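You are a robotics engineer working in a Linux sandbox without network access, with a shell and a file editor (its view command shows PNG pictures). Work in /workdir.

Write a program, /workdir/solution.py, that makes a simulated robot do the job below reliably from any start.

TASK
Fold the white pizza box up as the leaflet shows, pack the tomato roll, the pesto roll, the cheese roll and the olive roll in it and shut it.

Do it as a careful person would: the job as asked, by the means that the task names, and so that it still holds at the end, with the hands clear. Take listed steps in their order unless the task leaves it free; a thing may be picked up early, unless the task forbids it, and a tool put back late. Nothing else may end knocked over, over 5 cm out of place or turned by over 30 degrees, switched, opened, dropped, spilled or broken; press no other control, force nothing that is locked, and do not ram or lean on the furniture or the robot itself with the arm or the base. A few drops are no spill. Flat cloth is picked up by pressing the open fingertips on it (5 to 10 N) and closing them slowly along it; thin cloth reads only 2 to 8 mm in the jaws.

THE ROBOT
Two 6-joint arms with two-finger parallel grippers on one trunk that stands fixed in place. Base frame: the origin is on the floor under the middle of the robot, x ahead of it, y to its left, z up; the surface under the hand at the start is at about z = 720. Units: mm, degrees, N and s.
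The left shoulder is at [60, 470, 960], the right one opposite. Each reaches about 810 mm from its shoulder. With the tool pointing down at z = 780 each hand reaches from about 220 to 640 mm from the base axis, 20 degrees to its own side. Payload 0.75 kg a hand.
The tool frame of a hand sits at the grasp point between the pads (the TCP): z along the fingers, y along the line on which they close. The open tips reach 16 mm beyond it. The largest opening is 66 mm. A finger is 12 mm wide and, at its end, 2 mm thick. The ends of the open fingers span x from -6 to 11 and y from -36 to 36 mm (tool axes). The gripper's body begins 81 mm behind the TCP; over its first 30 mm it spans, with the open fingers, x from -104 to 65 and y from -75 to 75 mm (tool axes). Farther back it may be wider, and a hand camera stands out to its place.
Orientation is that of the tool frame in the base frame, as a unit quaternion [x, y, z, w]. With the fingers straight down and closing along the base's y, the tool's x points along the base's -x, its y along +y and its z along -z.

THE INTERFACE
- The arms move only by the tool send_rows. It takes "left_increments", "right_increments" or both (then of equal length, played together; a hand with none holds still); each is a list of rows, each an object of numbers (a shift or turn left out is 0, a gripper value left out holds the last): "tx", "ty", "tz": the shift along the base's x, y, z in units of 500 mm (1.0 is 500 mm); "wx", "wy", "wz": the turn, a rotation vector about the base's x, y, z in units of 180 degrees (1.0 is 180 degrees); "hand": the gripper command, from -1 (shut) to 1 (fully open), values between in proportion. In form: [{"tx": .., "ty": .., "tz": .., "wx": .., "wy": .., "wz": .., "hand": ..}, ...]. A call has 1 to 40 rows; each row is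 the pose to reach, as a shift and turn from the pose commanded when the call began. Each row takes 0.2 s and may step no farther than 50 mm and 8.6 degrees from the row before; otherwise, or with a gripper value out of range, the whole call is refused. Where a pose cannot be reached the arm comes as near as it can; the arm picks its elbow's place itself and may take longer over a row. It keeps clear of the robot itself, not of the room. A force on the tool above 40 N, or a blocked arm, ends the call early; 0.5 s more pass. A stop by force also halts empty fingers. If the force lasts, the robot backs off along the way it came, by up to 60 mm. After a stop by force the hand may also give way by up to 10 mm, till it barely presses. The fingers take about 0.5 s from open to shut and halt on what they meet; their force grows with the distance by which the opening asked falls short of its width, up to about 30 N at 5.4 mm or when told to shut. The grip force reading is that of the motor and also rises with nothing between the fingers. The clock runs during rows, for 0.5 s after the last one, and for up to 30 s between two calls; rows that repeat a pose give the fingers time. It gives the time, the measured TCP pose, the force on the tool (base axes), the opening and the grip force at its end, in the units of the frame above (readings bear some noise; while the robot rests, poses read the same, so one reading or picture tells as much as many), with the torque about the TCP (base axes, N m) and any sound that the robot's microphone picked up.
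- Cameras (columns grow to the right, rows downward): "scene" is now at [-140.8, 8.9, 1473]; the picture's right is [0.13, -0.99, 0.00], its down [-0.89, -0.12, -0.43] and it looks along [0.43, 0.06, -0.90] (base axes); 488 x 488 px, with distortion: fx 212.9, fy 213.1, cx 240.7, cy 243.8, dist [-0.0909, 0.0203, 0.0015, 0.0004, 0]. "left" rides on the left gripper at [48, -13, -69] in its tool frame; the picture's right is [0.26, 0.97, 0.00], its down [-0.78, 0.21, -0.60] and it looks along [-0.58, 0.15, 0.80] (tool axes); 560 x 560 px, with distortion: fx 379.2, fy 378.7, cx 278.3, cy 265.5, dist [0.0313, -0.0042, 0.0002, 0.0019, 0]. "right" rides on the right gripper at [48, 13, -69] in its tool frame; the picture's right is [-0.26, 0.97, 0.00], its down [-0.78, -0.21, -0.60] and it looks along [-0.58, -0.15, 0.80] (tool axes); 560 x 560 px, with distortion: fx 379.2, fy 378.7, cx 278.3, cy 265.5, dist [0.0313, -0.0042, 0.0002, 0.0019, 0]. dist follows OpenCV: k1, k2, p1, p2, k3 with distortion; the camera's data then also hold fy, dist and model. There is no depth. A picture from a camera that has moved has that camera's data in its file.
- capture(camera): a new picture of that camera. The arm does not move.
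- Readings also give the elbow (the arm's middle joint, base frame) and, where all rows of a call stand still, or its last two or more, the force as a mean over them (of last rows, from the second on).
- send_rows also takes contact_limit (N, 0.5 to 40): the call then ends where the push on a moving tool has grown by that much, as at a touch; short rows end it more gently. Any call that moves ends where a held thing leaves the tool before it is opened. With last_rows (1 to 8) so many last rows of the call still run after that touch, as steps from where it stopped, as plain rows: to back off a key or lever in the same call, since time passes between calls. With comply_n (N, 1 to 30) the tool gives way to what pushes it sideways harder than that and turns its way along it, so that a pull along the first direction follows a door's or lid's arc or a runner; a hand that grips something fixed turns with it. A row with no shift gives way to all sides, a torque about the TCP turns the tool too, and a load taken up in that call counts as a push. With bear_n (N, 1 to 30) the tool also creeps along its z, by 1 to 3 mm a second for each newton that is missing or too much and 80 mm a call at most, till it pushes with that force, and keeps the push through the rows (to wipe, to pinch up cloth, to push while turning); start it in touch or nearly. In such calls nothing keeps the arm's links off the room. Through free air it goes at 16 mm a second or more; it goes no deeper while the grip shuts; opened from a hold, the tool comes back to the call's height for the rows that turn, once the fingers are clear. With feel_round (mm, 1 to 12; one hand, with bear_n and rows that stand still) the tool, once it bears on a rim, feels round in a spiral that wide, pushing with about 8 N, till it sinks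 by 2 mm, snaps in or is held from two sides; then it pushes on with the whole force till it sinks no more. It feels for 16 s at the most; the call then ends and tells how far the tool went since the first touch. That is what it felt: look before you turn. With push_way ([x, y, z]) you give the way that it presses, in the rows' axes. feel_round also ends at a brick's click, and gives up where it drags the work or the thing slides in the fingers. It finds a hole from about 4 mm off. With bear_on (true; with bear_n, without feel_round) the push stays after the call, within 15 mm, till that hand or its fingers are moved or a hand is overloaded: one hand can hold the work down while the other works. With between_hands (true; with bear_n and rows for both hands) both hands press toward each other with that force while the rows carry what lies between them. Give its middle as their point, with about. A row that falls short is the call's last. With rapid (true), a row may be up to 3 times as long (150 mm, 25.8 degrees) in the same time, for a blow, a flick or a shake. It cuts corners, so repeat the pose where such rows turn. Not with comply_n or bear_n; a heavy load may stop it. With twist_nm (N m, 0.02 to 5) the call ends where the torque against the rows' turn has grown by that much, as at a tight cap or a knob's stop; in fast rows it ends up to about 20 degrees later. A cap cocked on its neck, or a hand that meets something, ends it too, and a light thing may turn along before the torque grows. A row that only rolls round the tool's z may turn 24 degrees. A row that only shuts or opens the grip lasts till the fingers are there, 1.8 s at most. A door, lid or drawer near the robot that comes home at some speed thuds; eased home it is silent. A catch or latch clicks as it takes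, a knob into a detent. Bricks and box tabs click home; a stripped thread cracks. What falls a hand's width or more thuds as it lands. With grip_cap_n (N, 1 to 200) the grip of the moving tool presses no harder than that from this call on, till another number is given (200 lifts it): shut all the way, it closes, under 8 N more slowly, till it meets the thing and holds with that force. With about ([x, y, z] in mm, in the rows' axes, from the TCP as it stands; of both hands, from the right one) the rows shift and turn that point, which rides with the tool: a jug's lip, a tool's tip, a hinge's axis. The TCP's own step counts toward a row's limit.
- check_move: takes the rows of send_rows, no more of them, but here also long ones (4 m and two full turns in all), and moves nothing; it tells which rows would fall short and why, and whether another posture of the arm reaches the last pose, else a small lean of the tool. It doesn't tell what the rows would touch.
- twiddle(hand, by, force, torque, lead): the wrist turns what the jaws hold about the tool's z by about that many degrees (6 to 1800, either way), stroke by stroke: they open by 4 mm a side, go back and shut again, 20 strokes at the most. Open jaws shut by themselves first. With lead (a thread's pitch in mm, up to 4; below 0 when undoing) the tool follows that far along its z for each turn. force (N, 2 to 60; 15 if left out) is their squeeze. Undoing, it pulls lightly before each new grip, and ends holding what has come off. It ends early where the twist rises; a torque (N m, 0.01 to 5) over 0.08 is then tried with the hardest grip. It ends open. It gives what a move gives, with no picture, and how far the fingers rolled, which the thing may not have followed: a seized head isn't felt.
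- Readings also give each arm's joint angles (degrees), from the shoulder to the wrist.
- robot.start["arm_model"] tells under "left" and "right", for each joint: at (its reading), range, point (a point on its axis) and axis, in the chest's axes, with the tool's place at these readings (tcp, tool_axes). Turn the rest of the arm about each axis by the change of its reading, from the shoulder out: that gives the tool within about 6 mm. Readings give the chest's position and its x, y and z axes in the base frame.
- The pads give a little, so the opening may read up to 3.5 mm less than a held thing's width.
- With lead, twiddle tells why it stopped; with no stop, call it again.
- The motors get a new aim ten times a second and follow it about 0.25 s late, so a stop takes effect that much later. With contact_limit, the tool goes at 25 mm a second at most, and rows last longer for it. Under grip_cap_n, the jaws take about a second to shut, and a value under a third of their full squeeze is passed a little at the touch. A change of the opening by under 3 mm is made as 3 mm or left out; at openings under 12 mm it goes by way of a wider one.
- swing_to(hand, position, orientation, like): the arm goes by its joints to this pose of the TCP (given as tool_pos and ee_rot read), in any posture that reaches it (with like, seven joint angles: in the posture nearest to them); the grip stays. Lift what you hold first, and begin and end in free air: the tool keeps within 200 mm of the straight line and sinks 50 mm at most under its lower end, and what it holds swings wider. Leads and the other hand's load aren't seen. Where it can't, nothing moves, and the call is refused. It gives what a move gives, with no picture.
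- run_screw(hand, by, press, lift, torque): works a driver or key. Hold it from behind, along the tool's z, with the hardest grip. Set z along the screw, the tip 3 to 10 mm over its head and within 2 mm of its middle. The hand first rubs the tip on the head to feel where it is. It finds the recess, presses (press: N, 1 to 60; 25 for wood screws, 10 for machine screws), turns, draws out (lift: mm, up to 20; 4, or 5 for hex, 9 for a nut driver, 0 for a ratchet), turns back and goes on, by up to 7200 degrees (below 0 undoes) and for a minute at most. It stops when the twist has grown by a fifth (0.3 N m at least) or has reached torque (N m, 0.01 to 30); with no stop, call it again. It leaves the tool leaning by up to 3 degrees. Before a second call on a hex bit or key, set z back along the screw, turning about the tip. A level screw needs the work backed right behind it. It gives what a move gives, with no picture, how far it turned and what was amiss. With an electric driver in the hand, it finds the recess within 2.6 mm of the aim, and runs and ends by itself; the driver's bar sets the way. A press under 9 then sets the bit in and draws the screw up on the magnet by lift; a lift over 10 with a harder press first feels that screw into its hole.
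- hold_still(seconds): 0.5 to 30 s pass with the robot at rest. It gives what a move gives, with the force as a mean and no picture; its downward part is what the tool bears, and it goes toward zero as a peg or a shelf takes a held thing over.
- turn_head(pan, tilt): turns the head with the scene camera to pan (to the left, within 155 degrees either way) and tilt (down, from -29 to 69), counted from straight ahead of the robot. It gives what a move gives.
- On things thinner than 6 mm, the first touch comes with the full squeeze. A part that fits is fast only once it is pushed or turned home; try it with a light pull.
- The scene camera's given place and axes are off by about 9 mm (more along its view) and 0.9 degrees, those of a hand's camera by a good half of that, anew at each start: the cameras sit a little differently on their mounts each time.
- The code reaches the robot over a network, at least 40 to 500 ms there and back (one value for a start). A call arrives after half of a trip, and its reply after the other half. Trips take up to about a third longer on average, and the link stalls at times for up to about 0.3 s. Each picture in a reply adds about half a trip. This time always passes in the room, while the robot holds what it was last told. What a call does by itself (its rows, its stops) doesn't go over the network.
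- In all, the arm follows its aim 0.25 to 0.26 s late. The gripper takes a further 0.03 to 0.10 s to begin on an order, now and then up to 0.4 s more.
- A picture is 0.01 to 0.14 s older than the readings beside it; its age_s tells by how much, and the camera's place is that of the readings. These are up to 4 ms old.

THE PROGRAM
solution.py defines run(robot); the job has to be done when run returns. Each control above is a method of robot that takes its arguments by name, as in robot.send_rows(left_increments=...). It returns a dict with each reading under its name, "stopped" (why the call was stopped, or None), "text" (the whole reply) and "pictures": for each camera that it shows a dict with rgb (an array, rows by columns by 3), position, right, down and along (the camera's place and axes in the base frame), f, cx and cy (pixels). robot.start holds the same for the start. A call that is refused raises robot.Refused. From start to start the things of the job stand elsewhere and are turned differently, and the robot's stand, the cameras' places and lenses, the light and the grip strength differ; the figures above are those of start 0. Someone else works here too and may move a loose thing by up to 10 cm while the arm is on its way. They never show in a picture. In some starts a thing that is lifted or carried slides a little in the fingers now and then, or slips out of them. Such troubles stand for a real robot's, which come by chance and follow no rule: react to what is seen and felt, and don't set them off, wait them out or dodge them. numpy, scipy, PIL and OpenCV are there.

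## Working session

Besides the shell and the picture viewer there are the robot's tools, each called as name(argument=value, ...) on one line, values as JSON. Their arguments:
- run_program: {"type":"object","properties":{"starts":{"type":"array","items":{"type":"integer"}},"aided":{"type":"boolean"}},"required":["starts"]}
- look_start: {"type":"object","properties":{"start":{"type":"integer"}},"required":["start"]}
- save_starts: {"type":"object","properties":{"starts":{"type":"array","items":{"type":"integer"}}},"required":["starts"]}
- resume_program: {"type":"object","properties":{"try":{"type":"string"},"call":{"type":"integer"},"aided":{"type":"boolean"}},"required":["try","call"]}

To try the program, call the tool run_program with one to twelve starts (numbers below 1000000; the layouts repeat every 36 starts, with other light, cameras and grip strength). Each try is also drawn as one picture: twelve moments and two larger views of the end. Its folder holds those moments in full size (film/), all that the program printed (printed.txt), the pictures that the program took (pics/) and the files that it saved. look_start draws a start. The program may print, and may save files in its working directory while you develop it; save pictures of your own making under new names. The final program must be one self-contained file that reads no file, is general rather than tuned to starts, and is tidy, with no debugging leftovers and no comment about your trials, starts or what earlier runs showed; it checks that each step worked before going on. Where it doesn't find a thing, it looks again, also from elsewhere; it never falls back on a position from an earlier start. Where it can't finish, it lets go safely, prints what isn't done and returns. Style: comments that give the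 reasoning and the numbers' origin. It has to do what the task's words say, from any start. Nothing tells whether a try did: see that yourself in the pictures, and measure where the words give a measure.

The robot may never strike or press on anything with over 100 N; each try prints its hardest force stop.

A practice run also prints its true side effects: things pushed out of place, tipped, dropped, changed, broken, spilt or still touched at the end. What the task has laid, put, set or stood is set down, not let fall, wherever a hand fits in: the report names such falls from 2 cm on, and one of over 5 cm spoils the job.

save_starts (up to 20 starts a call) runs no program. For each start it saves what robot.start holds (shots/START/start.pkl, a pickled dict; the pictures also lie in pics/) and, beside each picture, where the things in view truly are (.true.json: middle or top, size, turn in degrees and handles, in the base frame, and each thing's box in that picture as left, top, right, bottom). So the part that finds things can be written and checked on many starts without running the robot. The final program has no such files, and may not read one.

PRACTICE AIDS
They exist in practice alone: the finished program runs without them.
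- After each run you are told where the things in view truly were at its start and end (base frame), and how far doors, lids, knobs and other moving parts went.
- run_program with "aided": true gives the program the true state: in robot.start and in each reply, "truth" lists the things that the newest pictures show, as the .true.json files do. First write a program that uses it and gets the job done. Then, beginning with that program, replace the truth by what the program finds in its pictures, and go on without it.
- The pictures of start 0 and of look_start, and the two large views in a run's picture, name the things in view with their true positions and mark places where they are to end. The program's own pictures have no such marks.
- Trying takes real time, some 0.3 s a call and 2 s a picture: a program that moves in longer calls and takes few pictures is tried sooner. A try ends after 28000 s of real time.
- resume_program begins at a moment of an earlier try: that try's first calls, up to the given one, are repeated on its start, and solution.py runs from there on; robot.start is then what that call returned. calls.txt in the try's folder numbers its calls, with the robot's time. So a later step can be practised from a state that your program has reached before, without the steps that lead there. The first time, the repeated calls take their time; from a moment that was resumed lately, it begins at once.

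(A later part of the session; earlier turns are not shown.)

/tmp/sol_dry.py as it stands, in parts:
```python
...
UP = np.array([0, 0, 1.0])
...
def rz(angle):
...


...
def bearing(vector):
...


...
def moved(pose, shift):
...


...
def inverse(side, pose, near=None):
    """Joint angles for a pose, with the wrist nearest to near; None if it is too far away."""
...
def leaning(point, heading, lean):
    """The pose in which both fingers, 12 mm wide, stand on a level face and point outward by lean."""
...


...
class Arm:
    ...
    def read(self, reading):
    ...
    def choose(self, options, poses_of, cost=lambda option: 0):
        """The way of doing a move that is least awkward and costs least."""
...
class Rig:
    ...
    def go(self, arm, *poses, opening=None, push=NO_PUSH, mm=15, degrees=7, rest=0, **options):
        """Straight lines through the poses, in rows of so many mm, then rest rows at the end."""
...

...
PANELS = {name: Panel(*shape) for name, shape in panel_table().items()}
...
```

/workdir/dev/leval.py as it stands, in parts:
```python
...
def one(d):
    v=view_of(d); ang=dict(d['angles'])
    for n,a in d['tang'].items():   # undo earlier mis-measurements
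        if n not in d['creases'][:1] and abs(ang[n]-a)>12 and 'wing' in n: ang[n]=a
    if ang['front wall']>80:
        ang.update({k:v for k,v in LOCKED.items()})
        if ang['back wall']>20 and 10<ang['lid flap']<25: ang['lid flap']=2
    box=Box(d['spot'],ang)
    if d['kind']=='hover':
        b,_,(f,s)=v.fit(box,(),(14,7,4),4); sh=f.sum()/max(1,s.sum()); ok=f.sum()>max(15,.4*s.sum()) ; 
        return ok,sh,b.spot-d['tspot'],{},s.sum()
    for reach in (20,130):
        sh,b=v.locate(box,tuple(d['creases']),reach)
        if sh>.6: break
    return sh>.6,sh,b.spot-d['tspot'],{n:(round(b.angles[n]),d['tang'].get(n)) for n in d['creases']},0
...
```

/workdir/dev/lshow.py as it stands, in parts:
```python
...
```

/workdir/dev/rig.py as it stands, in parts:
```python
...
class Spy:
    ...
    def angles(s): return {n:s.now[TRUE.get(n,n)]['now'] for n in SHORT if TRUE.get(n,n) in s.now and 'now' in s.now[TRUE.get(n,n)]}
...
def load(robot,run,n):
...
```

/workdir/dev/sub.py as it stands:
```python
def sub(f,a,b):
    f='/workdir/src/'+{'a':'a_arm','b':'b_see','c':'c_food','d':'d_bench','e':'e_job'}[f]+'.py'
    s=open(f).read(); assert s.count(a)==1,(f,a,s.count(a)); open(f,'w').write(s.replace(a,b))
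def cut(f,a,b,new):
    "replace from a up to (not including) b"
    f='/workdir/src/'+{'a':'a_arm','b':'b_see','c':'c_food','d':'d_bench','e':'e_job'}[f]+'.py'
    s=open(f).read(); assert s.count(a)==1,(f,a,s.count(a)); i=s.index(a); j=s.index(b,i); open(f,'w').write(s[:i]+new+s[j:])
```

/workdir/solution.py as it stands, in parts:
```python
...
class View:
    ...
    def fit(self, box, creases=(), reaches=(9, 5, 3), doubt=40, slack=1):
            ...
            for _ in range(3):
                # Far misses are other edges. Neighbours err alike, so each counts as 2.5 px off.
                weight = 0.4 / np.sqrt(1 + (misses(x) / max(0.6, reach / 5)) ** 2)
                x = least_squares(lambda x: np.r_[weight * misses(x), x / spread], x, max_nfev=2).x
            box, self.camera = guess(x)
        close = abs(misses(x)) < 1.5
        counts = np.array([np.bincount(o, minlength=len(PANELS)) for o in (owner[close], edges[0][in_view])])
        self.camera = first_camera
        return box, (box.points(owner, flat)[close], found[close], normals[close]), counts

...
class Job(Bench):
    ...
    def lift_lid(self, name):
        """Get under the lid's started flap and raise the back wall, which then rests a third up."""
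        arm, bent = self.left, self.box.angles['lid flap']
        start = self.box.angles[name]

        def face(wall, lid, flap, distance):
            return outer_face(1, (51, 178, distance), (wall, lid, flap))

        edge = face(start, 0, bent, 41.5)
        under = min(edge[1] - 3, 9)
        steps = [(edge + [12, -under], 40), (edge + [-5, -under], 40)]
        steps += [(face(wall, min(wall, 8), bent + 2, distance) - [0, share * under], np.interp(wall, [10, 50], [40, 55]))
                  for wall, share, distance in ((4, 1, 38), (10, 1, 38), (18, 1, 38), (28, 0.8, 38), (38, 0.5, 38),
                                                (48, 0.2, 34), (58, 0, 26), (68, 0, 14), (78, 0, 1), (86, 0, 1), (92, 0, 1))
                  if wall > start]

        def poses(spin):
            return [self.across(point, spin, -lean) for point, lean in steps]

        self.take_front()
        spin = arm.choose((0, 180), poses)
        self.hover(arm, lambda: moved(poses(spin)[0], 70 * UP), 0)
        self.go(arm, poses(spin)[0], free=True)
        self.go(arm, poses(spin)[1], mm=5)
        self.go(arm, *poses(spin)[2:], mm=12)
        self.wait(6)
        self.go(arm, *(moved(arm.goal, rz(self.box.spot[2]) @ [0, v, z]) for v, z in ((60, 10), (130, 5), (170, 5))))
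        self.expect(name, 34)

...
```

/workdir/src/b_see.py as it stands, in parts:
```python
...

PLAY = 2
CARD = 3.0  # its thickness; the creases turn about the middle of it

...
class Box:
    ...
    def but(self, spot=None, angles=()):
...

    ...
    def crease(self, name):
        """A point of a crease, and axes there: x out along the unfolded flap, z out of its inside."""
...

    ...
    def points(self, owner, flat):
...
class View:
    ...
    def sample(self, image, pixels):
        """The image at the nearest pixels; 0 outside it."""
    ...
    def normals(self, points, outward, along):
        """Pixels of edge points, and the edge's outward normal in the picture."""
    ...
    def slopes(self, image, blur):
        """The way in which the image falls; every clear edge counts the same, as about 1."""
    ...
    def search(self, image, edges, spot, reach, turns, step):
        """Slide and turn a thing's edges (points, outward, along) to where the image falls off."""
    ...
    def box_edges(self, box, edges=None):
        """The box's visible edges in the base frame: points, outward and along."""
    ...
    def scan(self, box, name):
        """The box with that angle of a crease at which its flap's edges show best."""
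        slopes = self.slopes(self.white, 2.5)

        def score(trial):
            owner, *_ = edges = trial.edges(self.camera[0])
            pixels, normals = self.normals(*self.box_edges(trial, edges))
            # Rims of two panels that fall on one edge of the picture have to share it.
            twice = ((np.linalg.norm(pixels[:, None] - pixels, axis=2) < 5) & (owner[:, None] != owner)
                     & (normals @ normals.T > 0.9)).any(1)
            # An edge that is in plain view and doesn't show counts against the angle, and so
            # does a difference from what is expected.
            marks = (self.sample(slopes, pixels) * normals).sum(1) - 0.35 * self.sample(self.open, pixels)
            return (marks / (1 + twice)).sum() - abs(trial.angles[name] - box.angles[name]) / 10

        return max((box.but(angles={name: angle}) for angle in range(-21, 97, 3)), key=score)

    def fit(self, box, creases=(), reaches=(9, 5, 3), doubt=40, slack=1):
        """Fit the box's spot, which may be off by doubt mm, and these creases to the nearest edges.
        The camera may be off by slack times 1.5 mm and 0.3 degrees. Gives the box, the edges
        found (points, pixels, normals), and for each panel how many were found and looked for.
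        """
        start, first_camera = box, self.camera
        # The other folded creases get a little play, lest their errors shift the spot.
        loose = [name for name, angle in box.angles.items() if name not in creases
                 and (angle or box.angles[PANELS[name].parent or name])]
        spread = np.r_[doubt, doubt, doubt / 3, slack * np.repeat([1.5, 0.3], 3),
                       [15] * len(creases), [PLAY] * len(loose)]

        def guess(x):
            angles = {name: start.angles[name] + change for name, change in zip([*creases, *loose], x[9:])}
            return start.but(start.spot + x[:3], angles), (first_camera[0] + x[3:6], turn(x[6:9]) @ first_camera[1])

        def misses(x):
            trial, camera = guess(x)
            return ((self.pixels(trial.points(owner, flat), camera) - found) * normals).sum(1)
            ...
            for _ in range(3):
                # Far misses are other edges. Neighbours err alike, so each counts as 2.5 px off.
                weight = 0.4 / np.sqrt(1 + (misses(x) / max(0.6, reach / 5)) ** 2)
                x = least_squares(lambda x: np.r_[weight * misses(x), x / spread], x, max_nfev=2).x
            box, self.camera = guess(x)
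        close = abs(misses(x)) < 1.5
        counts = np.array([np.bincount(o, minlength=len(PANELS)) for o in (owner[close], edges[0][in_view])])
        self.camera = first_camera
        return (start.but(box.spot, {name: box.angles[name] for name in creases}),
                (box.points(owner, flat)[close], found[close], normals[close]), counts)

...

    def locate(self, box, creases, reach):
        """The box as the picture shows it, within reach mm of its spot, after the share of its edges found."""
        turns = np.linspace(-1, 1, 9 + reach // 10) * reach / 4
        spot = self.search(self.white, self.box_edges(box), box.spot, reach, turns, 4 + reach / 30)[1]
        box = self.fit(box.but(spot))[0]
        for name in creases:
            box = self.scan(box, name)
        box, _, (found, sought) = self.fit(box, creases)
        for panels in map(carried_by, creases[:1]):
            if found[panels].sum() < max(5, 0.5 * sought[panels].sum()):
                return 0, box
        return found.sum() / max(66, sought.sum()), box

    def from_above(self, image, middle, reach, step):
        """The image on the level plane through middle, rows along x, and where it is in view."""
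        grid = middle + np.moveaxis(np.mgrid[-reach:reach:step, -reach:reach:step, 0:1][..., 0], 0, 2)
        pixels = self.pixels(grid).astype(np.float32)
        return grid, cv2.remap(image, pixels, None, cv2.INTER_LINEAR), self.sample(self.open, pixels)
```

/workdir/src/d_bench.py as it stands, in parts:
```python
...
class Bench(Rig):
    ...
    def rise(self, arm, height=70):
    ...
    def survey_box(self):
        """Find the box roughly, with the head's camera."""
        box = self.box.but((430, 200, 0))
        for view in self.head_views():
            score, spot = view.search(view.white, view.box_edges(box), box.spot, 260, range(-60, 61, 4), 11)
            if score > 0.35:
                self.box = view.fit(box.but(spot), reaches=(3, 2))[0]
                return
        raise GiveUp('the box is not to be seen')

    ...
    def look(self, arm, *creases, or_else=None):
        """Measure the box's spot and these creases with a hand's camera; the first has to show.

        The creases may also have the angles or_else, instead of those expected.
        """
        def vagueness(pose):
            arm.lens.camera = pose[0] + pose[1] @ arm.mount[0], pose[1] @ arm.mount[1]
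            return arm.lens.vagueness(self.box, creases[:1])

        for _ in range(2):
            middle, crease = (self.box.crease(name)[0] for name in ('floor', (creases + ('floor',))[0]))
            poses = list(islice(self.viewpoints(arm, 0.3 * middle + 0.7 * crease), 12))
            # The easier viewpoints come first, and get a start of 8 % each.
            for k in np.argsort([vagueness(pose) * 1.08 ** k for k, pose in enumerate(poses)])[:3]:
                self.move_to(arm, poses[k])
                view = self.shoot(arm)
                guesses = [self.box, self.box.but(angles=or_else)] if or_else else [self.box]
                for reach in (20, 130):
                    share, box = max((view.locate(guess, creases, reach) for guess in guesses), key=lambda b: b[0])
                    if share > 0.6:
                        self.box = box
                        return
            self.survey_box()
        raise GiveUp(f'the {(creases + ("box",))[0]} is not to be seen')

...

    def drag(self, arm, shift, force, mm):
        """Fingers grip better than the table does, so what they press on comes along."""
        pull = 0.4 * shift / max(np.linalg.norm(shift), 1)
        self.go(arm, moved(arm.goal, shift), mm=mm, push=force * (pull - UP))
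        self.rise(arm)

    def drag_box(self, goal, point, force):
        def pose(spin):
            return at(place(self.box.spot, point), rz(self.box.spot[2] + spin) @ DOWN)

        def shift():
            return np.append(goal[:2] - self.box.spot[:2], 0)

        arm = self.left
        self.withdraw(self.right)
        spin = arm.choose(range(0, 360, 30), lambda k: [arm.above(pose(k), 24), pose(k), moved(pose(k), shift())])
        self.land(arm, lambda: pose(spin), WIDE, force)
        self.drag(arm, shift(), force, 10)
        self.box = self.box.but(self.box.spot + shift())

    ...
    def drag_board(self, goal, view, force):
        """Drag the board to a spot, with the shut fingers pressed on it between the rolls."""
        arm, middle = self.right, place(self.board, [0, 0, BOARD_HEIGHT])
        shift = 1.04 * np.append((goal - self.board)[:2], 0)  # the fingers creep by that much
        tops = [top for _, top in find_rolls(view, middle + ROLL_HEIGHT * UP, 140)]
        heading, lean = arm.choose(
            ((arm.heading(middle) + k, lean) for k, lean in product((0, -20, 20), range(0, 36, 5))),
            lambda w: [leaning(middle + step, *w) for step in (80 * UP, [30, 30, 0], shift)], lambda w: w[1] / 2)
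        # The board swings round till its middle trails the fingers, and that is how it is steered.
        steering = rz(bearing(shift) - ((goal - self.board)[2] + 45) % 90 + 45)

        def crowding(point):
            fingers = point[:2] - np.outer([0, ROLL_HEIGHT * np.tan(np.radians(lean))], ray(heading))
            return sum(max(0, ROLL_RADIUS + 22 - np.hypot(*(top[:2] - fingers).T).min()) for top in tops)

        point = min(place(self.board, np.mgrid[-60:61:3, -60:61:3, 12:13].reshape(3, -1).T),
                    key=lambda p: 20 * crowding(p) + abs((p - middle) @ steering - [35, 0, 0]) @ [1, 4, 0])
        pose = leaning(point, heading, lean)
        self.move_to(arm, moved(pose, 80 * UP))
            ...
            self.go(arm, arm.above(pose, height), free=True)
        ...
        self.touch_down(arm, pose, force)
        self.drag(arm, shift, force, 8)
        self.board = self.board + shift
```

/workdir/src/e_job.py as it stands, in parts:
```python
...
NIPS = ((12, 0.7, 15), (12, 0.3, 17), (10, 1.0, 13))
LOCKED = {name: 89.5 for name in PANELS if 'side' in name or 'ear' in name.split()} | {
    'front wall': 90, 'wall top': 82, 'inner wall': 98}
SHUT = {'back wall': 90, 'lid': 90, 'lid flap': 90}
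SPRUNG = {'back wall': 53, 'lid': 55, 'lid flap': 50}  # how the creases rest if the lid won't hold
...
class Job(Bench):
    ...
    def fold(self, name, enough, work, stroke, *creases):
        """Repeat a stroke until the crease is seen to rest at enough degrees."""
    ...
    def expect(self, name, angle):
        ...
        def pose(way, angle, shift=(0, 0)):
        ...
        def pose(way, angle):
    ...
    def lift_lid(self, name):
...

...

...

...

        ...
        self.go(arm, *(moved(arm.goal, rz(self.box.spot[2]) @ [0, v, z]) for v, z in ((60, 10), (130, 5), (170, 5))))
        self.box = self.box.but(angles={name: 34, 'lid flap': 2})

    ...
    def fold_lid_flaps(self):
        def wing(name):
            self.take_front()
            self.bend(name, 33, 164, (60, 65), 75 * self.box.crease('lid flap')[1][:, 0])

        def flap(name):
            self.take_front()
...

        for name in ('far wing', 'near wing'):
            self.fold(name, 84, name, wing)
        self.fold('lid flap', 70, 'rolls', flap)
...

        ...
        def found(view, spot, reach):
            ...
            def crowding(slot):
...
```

View /workdir/v/a.png

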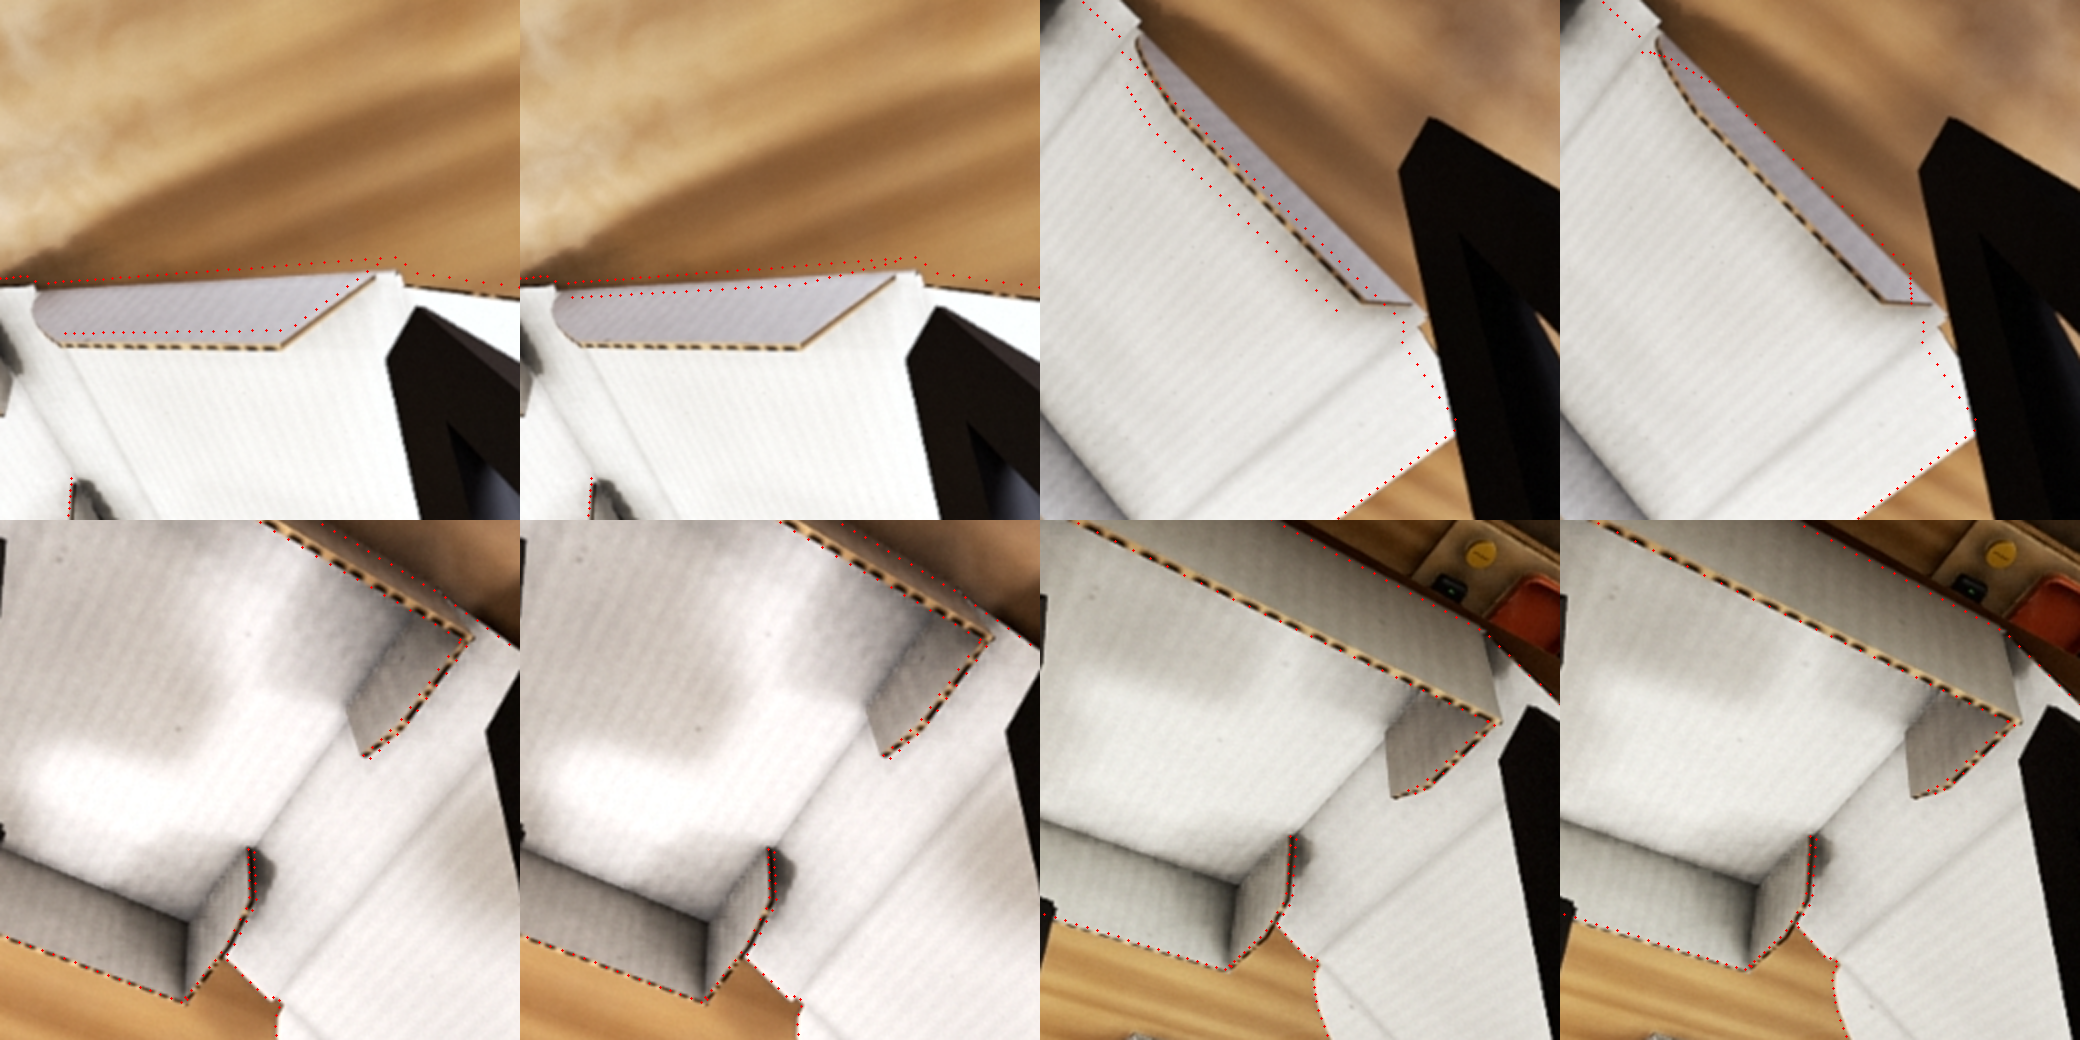

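```bash
cd /workdir && cat > /tmp/e.py <<'E'
exec(open('/workdir/dev/sub.py').read())
sub('b','''        return (start.but(box.spot, {name: box.angles[name] for name in creases}),
                (box.points(owner, flat)[close], found[close], normals[close]), counts)''','''        return box, (box.points(owner, flat)[close], found[close], normals[close]), counts''')
cut('b','    def locate(self','    def from_above','''    def locate(self, start, creases, reach):
        """The share of the box's edges that show, and the box, found within reach mm of start."""
        turns = np.linspace(-1, 1, 9 + reach // 10) * reach / 4
        spot = self.search(self.white, self.box_edges(start), start.spot, reach, turns, 4 + reach / 30)[1]
        box = self.fit(start.but(spot))[0]
        for name in creases:
            box = self.scan(box, name)
        box, _, (found, sought) = self.fit(box, creases)
        box = start.but(box.spot, {name: box.angles[name] for name in creases})
        for panels in map(carried_by, creases[:1]):
            if found[panels].sum() < max(5, 0.5 * sought[panels].sum()):
                return 0, box
        return found.sum() / max(66, sought.sum()), box

''')
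sub('d','''            self.box = box
        elif sought''','''            self.box = self.box.but(box.spot)
        elif sought''')
sub('d','''self.box = view.fit(box.but(spot), reaches=(3, 2))[0]''','''self.box = box.but(view.fit(box.but(spot), reaches=(3, 2))[0].spot)''')
sub('e','''        self.box = self.box.but(angles={name: 34, 'lid flap': 2})''','''        self.expect(name, 34)''')
sub('e','''self.box.crease('lid flap')[1][:, 0])
''','''self.box.crease('lid flap')[1][:, 0])
            self.expect('lid flap', 0)  # the hand has brushed it back
''')
sub('e',"self.fold(name, 84, name, wing)","self.fold(name, 84, name, wing, 'back wall', 'lid flap')")
s=open('/workdir/dev/leval.py').read()
s=s.replace("if ang['back wall']>20 and 10<ang['lid flap']<25: ang['lid flap']=2","""if ang['far wing']>20 and 10<ang['lid flap']<25: ang['lid flap']=0
        if d['creases'] and 'wing' in d['creases'][0] and len(d['creases'])==1:
            d['creases']=d['creases']+['back wall','lid flap']
            if 50<ang[d['creases'][0]]<70: ang[d['creases'][0]]=88""")
open('/workdir/dev/leval.py','w').write(s)
E
python3 /tmp/e.py; time python3 dev/leval.py 2>&1 | grep -v Warn; python3 dev/lshow.py 083:40=453,205,203,462,469 083:111=682,482,513
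```

```text
083:40 left look 56 rejected [(453, 0.0)] med [0.7 5.  0. ] rms [2.  1.3 0.3]
     520:NWG55/88 520:LF-11/-5 542:NWG56/89
083:40 left hover 30 rejected [(506, 0.27), (528, 0.27)] med [2.  5.  0.2] rms [2.2 1.4 0.4]
083:40 right look 4 rejected [(205, 0.08)] med [-1.4 -0.4  0.2] rms [0.6 0.5 0.1]
083:40 right hover 8 rejected [(203, 0.31), (462, 0.33)] med [-0.3  1.3 -0.2] rms [0.9 2.  0.5]
083:111 left look 48 rejected [(682, 0.0)] med [-10.9  -4.9  -0.4] rms [1.6 1.1 0.3]
     181:NFE5/-1 181:NBE8/-1 477:LF-3/2 495:LF-19/-2
083:111 left hover 30 rejected [(482, 0.37)] med [-9.2 -4.7 -0.3] rms [1.4 1.2 0.4]
083:111 right look 14 rejected [] med [-7.   0.1 -0. ] rms [0.7 0.8 0.1]
083:111 right hover 10 rejected [] med [-8.2 -1.6  0.3] rms [1.5 2.7 0.4]
078:127 left look 19 rejected [] med [-2.8  3.5  0.4] rms [1.3 0.7 0.3]
     610:L-3/2
078:127 left hover 13 rejected [] med [-2.9  4.   0.3] rms [1.1 0.7 0.2]
078:127 right look 10 rejected [] med [-5.2  2.5  0.2] rms [0.4 0.2 0.4]
078:127 right hover 4 rejected [] med [-4.4  1.9  0.6] rms [0.7 1.  0.2]
083:40 453 look ['near wing'] [8.9 5.2 0.6] [ 81 161] {'wall top': (87, 82), 'inner wall': (93, 98), 'lid flap': (16, 1), 'near side': (84, 89), 'near wing': (-9, 0)}
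083:40 205 look [] [-0.8  0.2  0.3] [145 322] {'far front ear': (-6, -20), 'near front ear': (4, -1)}
083:40 203 hover [] [-0.2  4.1  0.5] [21 67] {'far side': (90, 86), 'far front ear': (-6, -20), 'near front ear': (4, -1)}
083:40 462 hover [] [-0.6  7.1 -0.1] [13 37] {'wall top': (87, 81), 'inner wall': (93, 98), 'lid flap': (16, 1), 'near side': (83, 89), 'near wing': (-5, 0)}
083:40 469 hover [] [4.6 4.6 1.7] [ 41 104] {'wall top': (87, 81), 'inner wall': (93, 100), 'lid flap': (16, 1), 'near side': (83, 89), 'near wing': (-5, 0)}
083:111 682 look ['lid', 'back wall', 'lid flap'] [-3.4  1.4 -0.9] [ 96 234] {'back wall': (34, 88), 'lid': (23, 93), 'lid flap': (54, 87), 'far front ear': (86, 90), 'near side': (86, 90)}
083:111 482 hover [] [-7.4 -4.3  1.1] [ 50 122] {'lid': (2, -1), 'lid flap': (16, 2), 'far front ear': (86, 90), 'near side': (83, 89)}
083:111 513 look ['lid flap', 'back wall'] [-10.   -3.8  -0.3] [228 277] {'lid': (2, -1), 'lid flap': (-9, -2), 'far front ear': (86, 90), 'near side': (85, 89)}
real	0m59.171s
user	1m48.135s
sys	0m0.401s
```

View /workdir/v/a.png

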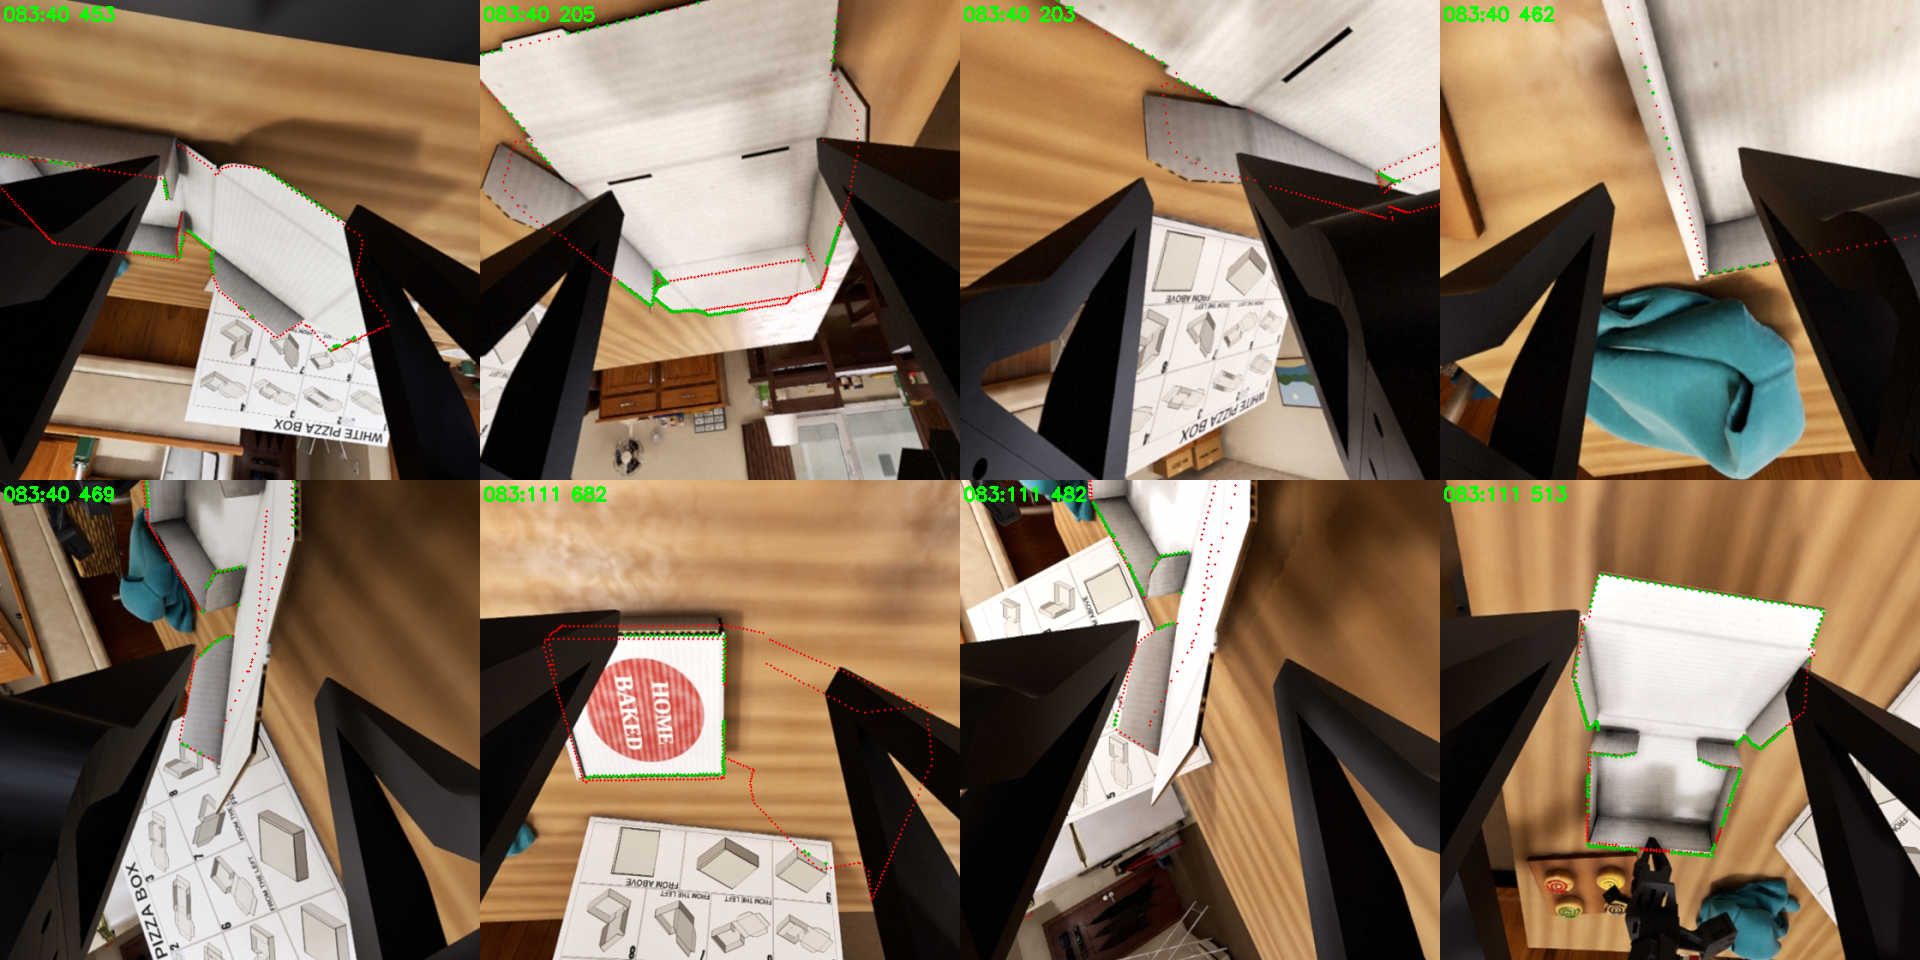

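```bash
cd /workdir && cat > /tmp/e.py <<'E'
exec(open('/workdir/dev/sub.py').read())
sub('b','''            marks = (self.sample(slopes, pixels) * normals).sum(1) - 0.35 * self.sample(self.open, pixels)
''','''            falls = [(self.sample(slopes, pixels + k * normals) * normals).sum(1) for k in (-3, 0, 3)]
            marks = np.max(falls, 0) - 0.4 * self.sample(self.open, pixels)
''')
sub('b',"slopes = self.slopes(self.white, 2.5)","slopes = self.slopes(self.white, 2)")
E
python3 /tmp/e.py; time python3 dev/leval.py 2>&1 | grep -v Warn | grep -A1 "left look"
```

```text
083:40 left look 56 rejected [(453, 0.0)] med [0.7 5.  0. ] rms [2.  1.3 0.3]
     436:LF-4/1 482:LF28/-2 496:LF32/-5 518:LF32/-5 520:LF0/-5
--
083:111 left look 48 rejected [(682, 0.48)] med [-10.8  -4.9  -0.4] rms [1.6 1.1 0.3]
     475:LF-5/2
--
078:127 left look 19 rejected [] med [-2.8  3.4  0.4] rms [1.3 0.7 0.3]
     610:L-3/2
real	1m8.309s
user	2m3.990s
sys	0m0.449s
```

```bash
cd /workdir && cat > /tmp/e.py <<'E'
exec(open('/workdir/dev/sub.py').read())
sub('e',"self.fold(name, 84, name, wing, 'back wall', 'lid flap')","self.fold(name, 84, name, wing, 'back wall')")
sub('b','PLAY = 2\n','')
sub('b','[PLAY] * len(loose)','[2] * len(loose)')
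sub('e','''LOCKED = {name: 89.5 for name in PANELS if 'side' in name or 'ear' in name.split()} | {
    'front wall': 90, 'wall top': 82, 'inner wall': 98}
''','''# The double front wall is a narrow wedge, and pulls the sides upright by their ears.
LOCKED = {'front wall': 90, 'wall top': 82, 'inner wall': 98,
          **{name: 89.5 for name in PANELS if name.endswith(('side', 'ear'))}}
''')
E
python3 /tmp/e.py; cat dev/dryall; cat src/*.py dev/rig.py > /tmp/sol_dry.py; SOL=/tmp/sol_dry.py python3 dev/dry2.py 26 2>&1 | tail -20 | cut -c1-400; cat dev/dry2.py
```

```text
#!/bin/bash
cd /workdir; cat src/*.py dev/rig.py > /tmp/sol_dry.py
seq 0 35 | SOL=/tmp/sol_dry.py xargs -P${P:-1} -I{} sh -c 'python3 dev/dry2.py {} 2>&1 | grep -E "FAILED|WARN|Error" | sed "s/^/{}: /"' > /tmp/dry.out 2>&1; echo done >> /tmp/dry.out
== turn_in_ears ck188 t393 
 nip(F1 max0) carry_by_side(F1)
== start_inner_wall ck218 t454 
 roll_front(F1) seat_front(F1)
== lock_front ck256 t525 
 nip(F1 max0) lift_lid(F1 max0)
== raise_back ck283 t583 
 bend(F1 max0) bend(F1 max0) bend(F1 max0)
== fold_lid_flaps ck322 t678 
 move_roll(F1) move_roll(F1) move_roll(F1) move_roll(F1)
== pack ck379 t785 
 close_lid(F1)
== shut ck417 t858 
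 drag_box(F1)   DRY WARN call 437 right {'limit1'} [50. 68. 37. -1. 49.  3.]
   DRY WARN call 438 right {'limit1', 'straight'} [50. 79. 15. -1. 60.  3.]
   DRY WARN call 439 right {'limit1'} [50. 65. 31. -2. 56.  4.]
 drag_board(F1)
== put_board_back ck440 t906 
END 
DRY OK 442 calls 911 s
"""Kinematic dry run of the new program: vision is replaced by the expected outcome."""
import sys,pickle,os,json,glob
sys.path.insert(0,'/workdir/dev')
from dry import Mock
s=sys.argv[1]; st=pickle.load(open(f'/workdir/shots/{s}/start.pkl','rb'))
T={t['name']:t for f in glob.glob(f'/workdir/shots/{s}/pics/*.true.json') for t in json.load(open(f))['things']}
os.makedirs('/tmp/dry',exist_ok=True); os.chdir('/tmp/dry')
exec(compile(open(os.environ.get('SOL','/workdir/solution.py')).read(),'solution','exec'))
RESUME=LAST=None; VERBOSE=False
ROLLPOS=[np.array(T[k+' roll']['centre'],float) for k in ROLLS]; PACKED=[]
def cal(self,arm):
    if arm is self.left: b=T['white pizza box']; self.box=Box(np.add([*b['centre'][:2],b['yaw']],eval(os.environ.get('OFF','0'))))
    n=0
    for p in islice(self.viewpoints(arm,place(self.box.spot,[0,-20,0])),7): self.move_to(arm,p); n+=1
    if n<7: print('DRY WARN few views',arm.side,n)
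Bench.calibrate=cal
Bench.find_table_edge=lambda self:setattr(self,'edge',int(os.environ.get('EDGE') or {0:290,5:298,14:298,20:298,26:302,29:286,33:286,19:342,21:338,34:342}.get(int(s),242)))
def look(self,arm,*creases,or_else=None):
    if or_else: self.box=self.box.but(angles=or_else)
    self.move_to(arm,next(self.viewpoints(arm,self.box.crease(creases[0] if creases else 'floor')[0])))
    if creases and self.box.angles[creases[0]]<1: self.expect(creases[0],15)
Bench.look=look
Bench.shoot=lambda self,arm:None
Bench.hover=lambda self,arm,pose_of,opening:self.move_to(arm,pose_of(),opening)
def lab(self): self.move_to(self.right,next(self.viewpoints(self.right,place(self.board,[0,0,12]))))
Bench.look_at_board=lab
def find_rolls(view,middle,reach): return [('tomato',middle)] if reach==60 else []
Job.packed_rolls=lambda self:(self.look(self.right),list(PACKED))[1]
def nxt(self): self.look_at_board(); return [place(self.board,[45*(-1)**k,45*(-1)**(k//2),12]) for k in range(len(PACKED),4)]
Job.loose_rolls=nxt
_mr=Job.move_roll
def mr(self,source,slot,others): Arm.gap=property(lambda a:47,lambda a,v:0); _mr(self,source,slot,others); del Arm.gap; PACKED.append(place(self.box.spot,[*slot,3])); return True
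Job.move_roll=mr
_sf=Job.seat_front
def sf(self,w): _sf(self,w); self.clicks=2
Job.seat_front=sf
m=Mock(st); run(m); print('DRY OK',m.n,'calls',round(m.t),'s')
```

```bash
cd /workdir && cat > /tmp/e.py <<'E'
exec(open('/workdir/dev/sub.py').read())
cut('d','''        heading, lean = arm.choose(
            ((arm.heading(middle)''','''        def crowding(point):
            fingers''','''        # The board swings round till its middle trails the fingers, and that is how it is steered.
        steering = rz(bearing(shift) - ((goal - self.board)[2] + 45) % 90 + 45)
        ahead = middle + 30 * steering[:, 0]
        heading, lean = arm.choose(
            product(arm.heading(ahead) + np.array([0, -20, 20]), range(0, 41, 5)),
            lambda w: [leaning(ahead + step, *w) for step in (80 * UP, [15, 15, 0], shift + [10, 10, 0])],
            lambda w: w[1] / 2)

''')
sub('d','abs((p - middle) @ steering - [35, 0, 0]) @ [1, 4, 0])','abs((p - ahead) @ steering) @ [1, 4, 0])')
E
python3 /tmp/e.py; P=2 dev/dryall; cat /tmp/dry.out | cut -c1-250
```

```text
26:  survey_box(F1) survey_board(F1)DRY WARN few views right 6
26: FAILED 428 GiveUp('the right hand cannot reach [ 414. -266.  828.]') ['put_board_back:1772', 'slide_board:1221', 'g:1822', 'drag_board:1232', 'choose:325'] 
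done
```

```bash
cd /workdir && cat > /tmp/e.py <<'E'
exec(open('/workdir/dev/sub.py').read())
sub('d','product(arm.heading(ahead) + np.array([0, -20, 20]), range(0, 41, 5))','product(arm.heading(ahead) + np.arange(-30, 46, 15), range(0, 46, 5))')
sub('d','lambda w: w[1] / 2)\n\n        def crowding','lambda w: w[1] / 2 + abs(w[0] - arm.heading(ahead)) / 20)\n\n        def crowding')
E
python3 /tmp/e.py;  cat src/*.py dev/rig.py > /tmp/sol_dry.py; SOL=/tmp/sol_dry.py python3 dev/dry2.py 26 2>&1 | tail -5 | cut -c1-400; python3 - <<'E'
import json,glob
for k in range(36):
    T={t['name']:t for f in glob.glob(f'/workdir/shots/{k}/pics/*.true.json') for t in json.load(open(f))['things']}
    b=T.get('serving board'); x=T['white pizza box']
    print(k,[int(v) for v in x['centre'][:2]],int(x['yaw']),b and [int(v) for v in b['centre'][:2]],end=' | ')
E
```

```text
 close_lid(F1)
== shut ck417 t857 
 drag_box(F1)
FAILED 428 GiveUp('the right hand cannot reach [ 415. -268.  828.]') ['put_board_back:1772', 'slide_board:1221', 'g:1822', 'drag_board:1232', 'choose:325'] 
DRY OK 428 calls 880 s
0 [465, 350] 6 None | 1 [388, 190] 5 [385, -211] | 2 [366, 168] -3 [335, -227] | 3 [356, 199] -27 [330, -276] | 4 [400, 264] -30 [450, -78] | 5 [475, 231] -15 [497, -135] | 6 [422, 221] 16 [311, -137] | 7 [449, 289] -18 [458, -140] | 8 [421, 351] -11 [461, -86] | 9 [447, 220] -1 [365, -170] | 10 [367, 192] 19 [406, -142] | 11 [351, 229] -4 [419, -140] | 12 [446, 328] 4 [459, -30] | 13 [471, 300] -10 [351, -64] | 14 [457, 262] -20 [454, -134] | 15 [415, 216] -30 [402, -136] | 16 [413, 190] 13 [452, -218] | 17 [451, 351] 2 [463, -124] | 18 [471, 305] 34 None | 19 [538, 346] 5 [497, -51] | 20 [503, 340] 16 [464, -56] | 21 [533, 305] -2 [475, -17] | 22 [455, 323] 21 [399, -76] | 23 [414, 229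] 32 [401, -164] | 24 [424, 176] 15 [448, -173] | 25 [400, 237] 20 [472, -101] | 26 [510, 374] 34 [473, 1] | 27 [410, 193] -12 [385, -122] | 28 [397, 267] 23 [427, -135] | 29 [485, 336] -21 [511, -103] | 30 [443, 258] -17 None | 31 [459, 252] -14 [435, -170] | 32 [468, 300] -4 [387, -101] | 33 [450, 226] -24 [487, -163] | 34 [529, 293] 11 [513, -91] | 35 [417, 109] 4 [348, -243] | 
```

```bash
cd /workdir && cat > /tmp/t1.py <<'E'
exec(open('/workdir/dev/L.py').read())
for p in ([414,-266,732],[414,-266,812],[490,40,732],[480,15,732],[535,-55,732]):
    for h in (30,45,60):
        print(p,h,*[ (l,None if (q:=inverse('right',leaning(np.array(p,float),h,l))) is None else q[[1,2,4]].round().astype(int).tolist()) for l in (15,25,30,35,40,45)])
E
python3 /tmp/t1.py
```

```text
[414, -266, 732] 30 (15, [28, 119, 18]) (25, [27, 127, 1]) (30, [27, 131, 7]) (35, [27, 134, 16]) (40, [29, 137, 25]) (45, [31, 139, 35])
[414, -266, 732] 45 (15, [28, 119, 19]) (25, [27, 126, 8]) (30, [27, 130, 11]) (35, [28, 133, 18]) (40, [29, 135, 26]) (45, [31, 137, 35])
[414, -266, 732] 60 (15, [29, 117, 23]) (25, [28, 124, 17]) (30, [28, 127, 19]) (35, [29, 129, 23]) (40, [30, 131, 29]) (45, [32, 133, 36])
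[414, -266, 812] 30 (15, [16, 118, 31]) (25, [13, 126, 16]) (30, [12, 130, 8]) (35, [11, 134, 1]) (40, [12, 138, 9]) (45, [13, 141, 18])
[414, -266, 812] 45 (15, [16, 117, 32]) (25, [13, 126, 19]) (30, [12, 129, 14]) (35, [12, 133, 12]) (40, [12, 136, 15]) (45, [13, 139, 22])
[414, -266, 812] 60 (15, [17, 116, 35]) (25, [15, 123, 26]) (30, [14, 126, 24]) (35, [14, 129, 24]) (40, [15, 132, 26]) (45, [16, 134, 30])
[490, 40, 732] 30 (15, None) (25, [67, 41, 50]) (30, [63, 50, 40]) (35, [60, 58, 32]) (40, [59, 63, 26]) (45, [58, 68, 21])
[490, 40, 732] 45 (15, None) (25, [65, 44, 46]) (30, [61, 54, 35]) (35, [59, 61, 25]) (40, [57, 67, 16]) (45, [56, 72, 8])
[490, 40, 732] 60 (15, None) (25, [65, 44, 47]) (30, [62, 53, 36]) (35, [59, 61, 27]) (40, [57, 66, 19]) (45, [56, 71, 12])
[480, 15, 732] 30 (15, [69, 35, 63]) (25, [59, 56, 42]) (30, [57, 63, 34]) (35, [55, 69, 27]) (40, [54, 74, 21]) (45, [54, 78, 18])
[480, 15, 732] 45 (15, [67, 37, 60]) (25, [58, 59, 38]) (30, [56, 66, 29]) (35, [54, 72, 20]) (40, [53, 77, 11]) (45, [52, 81, 4])
[480, 15, 732] 60 (15, [68, 37, 61]) (25, [59, 58, 39]) (30, [56, 65, 30]) (35, [54, 71, 22]) (40, [53, 76, 15]) (45, [52, 80, 10])
[535, -55, 732] 30 (15, [64, 45, 57]) (25, [56, 63, 37]) (30, [54, 69, 28]) (35, [52, 75, 20]) (40, [51, 80, 13]) (45, [51, 84, 10])
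[535, -55, 732] 45 (15, [63, 45, 56]) (25, [56, 63, 36]) (30, [54, 70, 27]) (35, [52, 76, 18]) (40, [51, 81, 9]) (45, [51, 85, 4])
[535, -55, 732] 60 (15, [64, 43, 58]) (25, [57, 61, 39]) (30, [55, 68, 31]) (35, [53, 73, 25]) (40, [52, 78, 20]) (45, [52, 81, 18])
```

```bash
cd /workdir && cat > /tmp/e.py <<'E'
exec(open('/workdir/dev/sub.py').read())
cut('d','    def drag(self','    def drag_box','''    def drag(self, arm, start, end, force, mm):
        """Fingers grip better than the table does, so what they press on comes along."""
        shift = (end[0] - start[0]) * [1, 1, 0]
        pull = 0.4 * shift / max(np.linalg.norm(shift), 1)
        self.go(arm, moved(end, arm.goal[0] - start[0]), mm=mm, push=force * (pull - UP))
        self.rise(arm)

''')
sub('d','self.drag(arm, shift(), force, 10)','self.drag(arm, pose(spin), moved(pose(spin), shift()), force, 10)')
cut('d','''        # The board swings round''','''        def crowding(point):
            fingers''','''        # The board swings round till its middle trails the fingers, and that is how it is steered.
        spin, heading = ((goal - self.board)[2] + 45) % 90 - 45, arm.heading(middle + shift / 2)
        steering = rz(bearing(shift) - spin)
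        ahead = middle + 30 * steering[:, 0]

        def lean_at(point):
            return arm.choose(range(0, 41, 5), lambda k: [leaning(point + [10, 10, z], heading, k) for z in (0, 80)],
                              lambda k: k / 2)

        lean, last_lean = lean_at(ahead), lean_at(ahead + shift)

''')
sub('d','self.drag(arm, shift, force, 8)','self.drag(arm, pose, leaning(point + shift, heading + spin, last_lean), force, 8)')
E
python3 /tmp/e.py; P=2 dev/dryall; cat /tmp/dry.out | cut -c1-250; dev/mk
```

```text
26:  survey_box(F1) survey_board(F1)DRY WARN few views right 6
done
```

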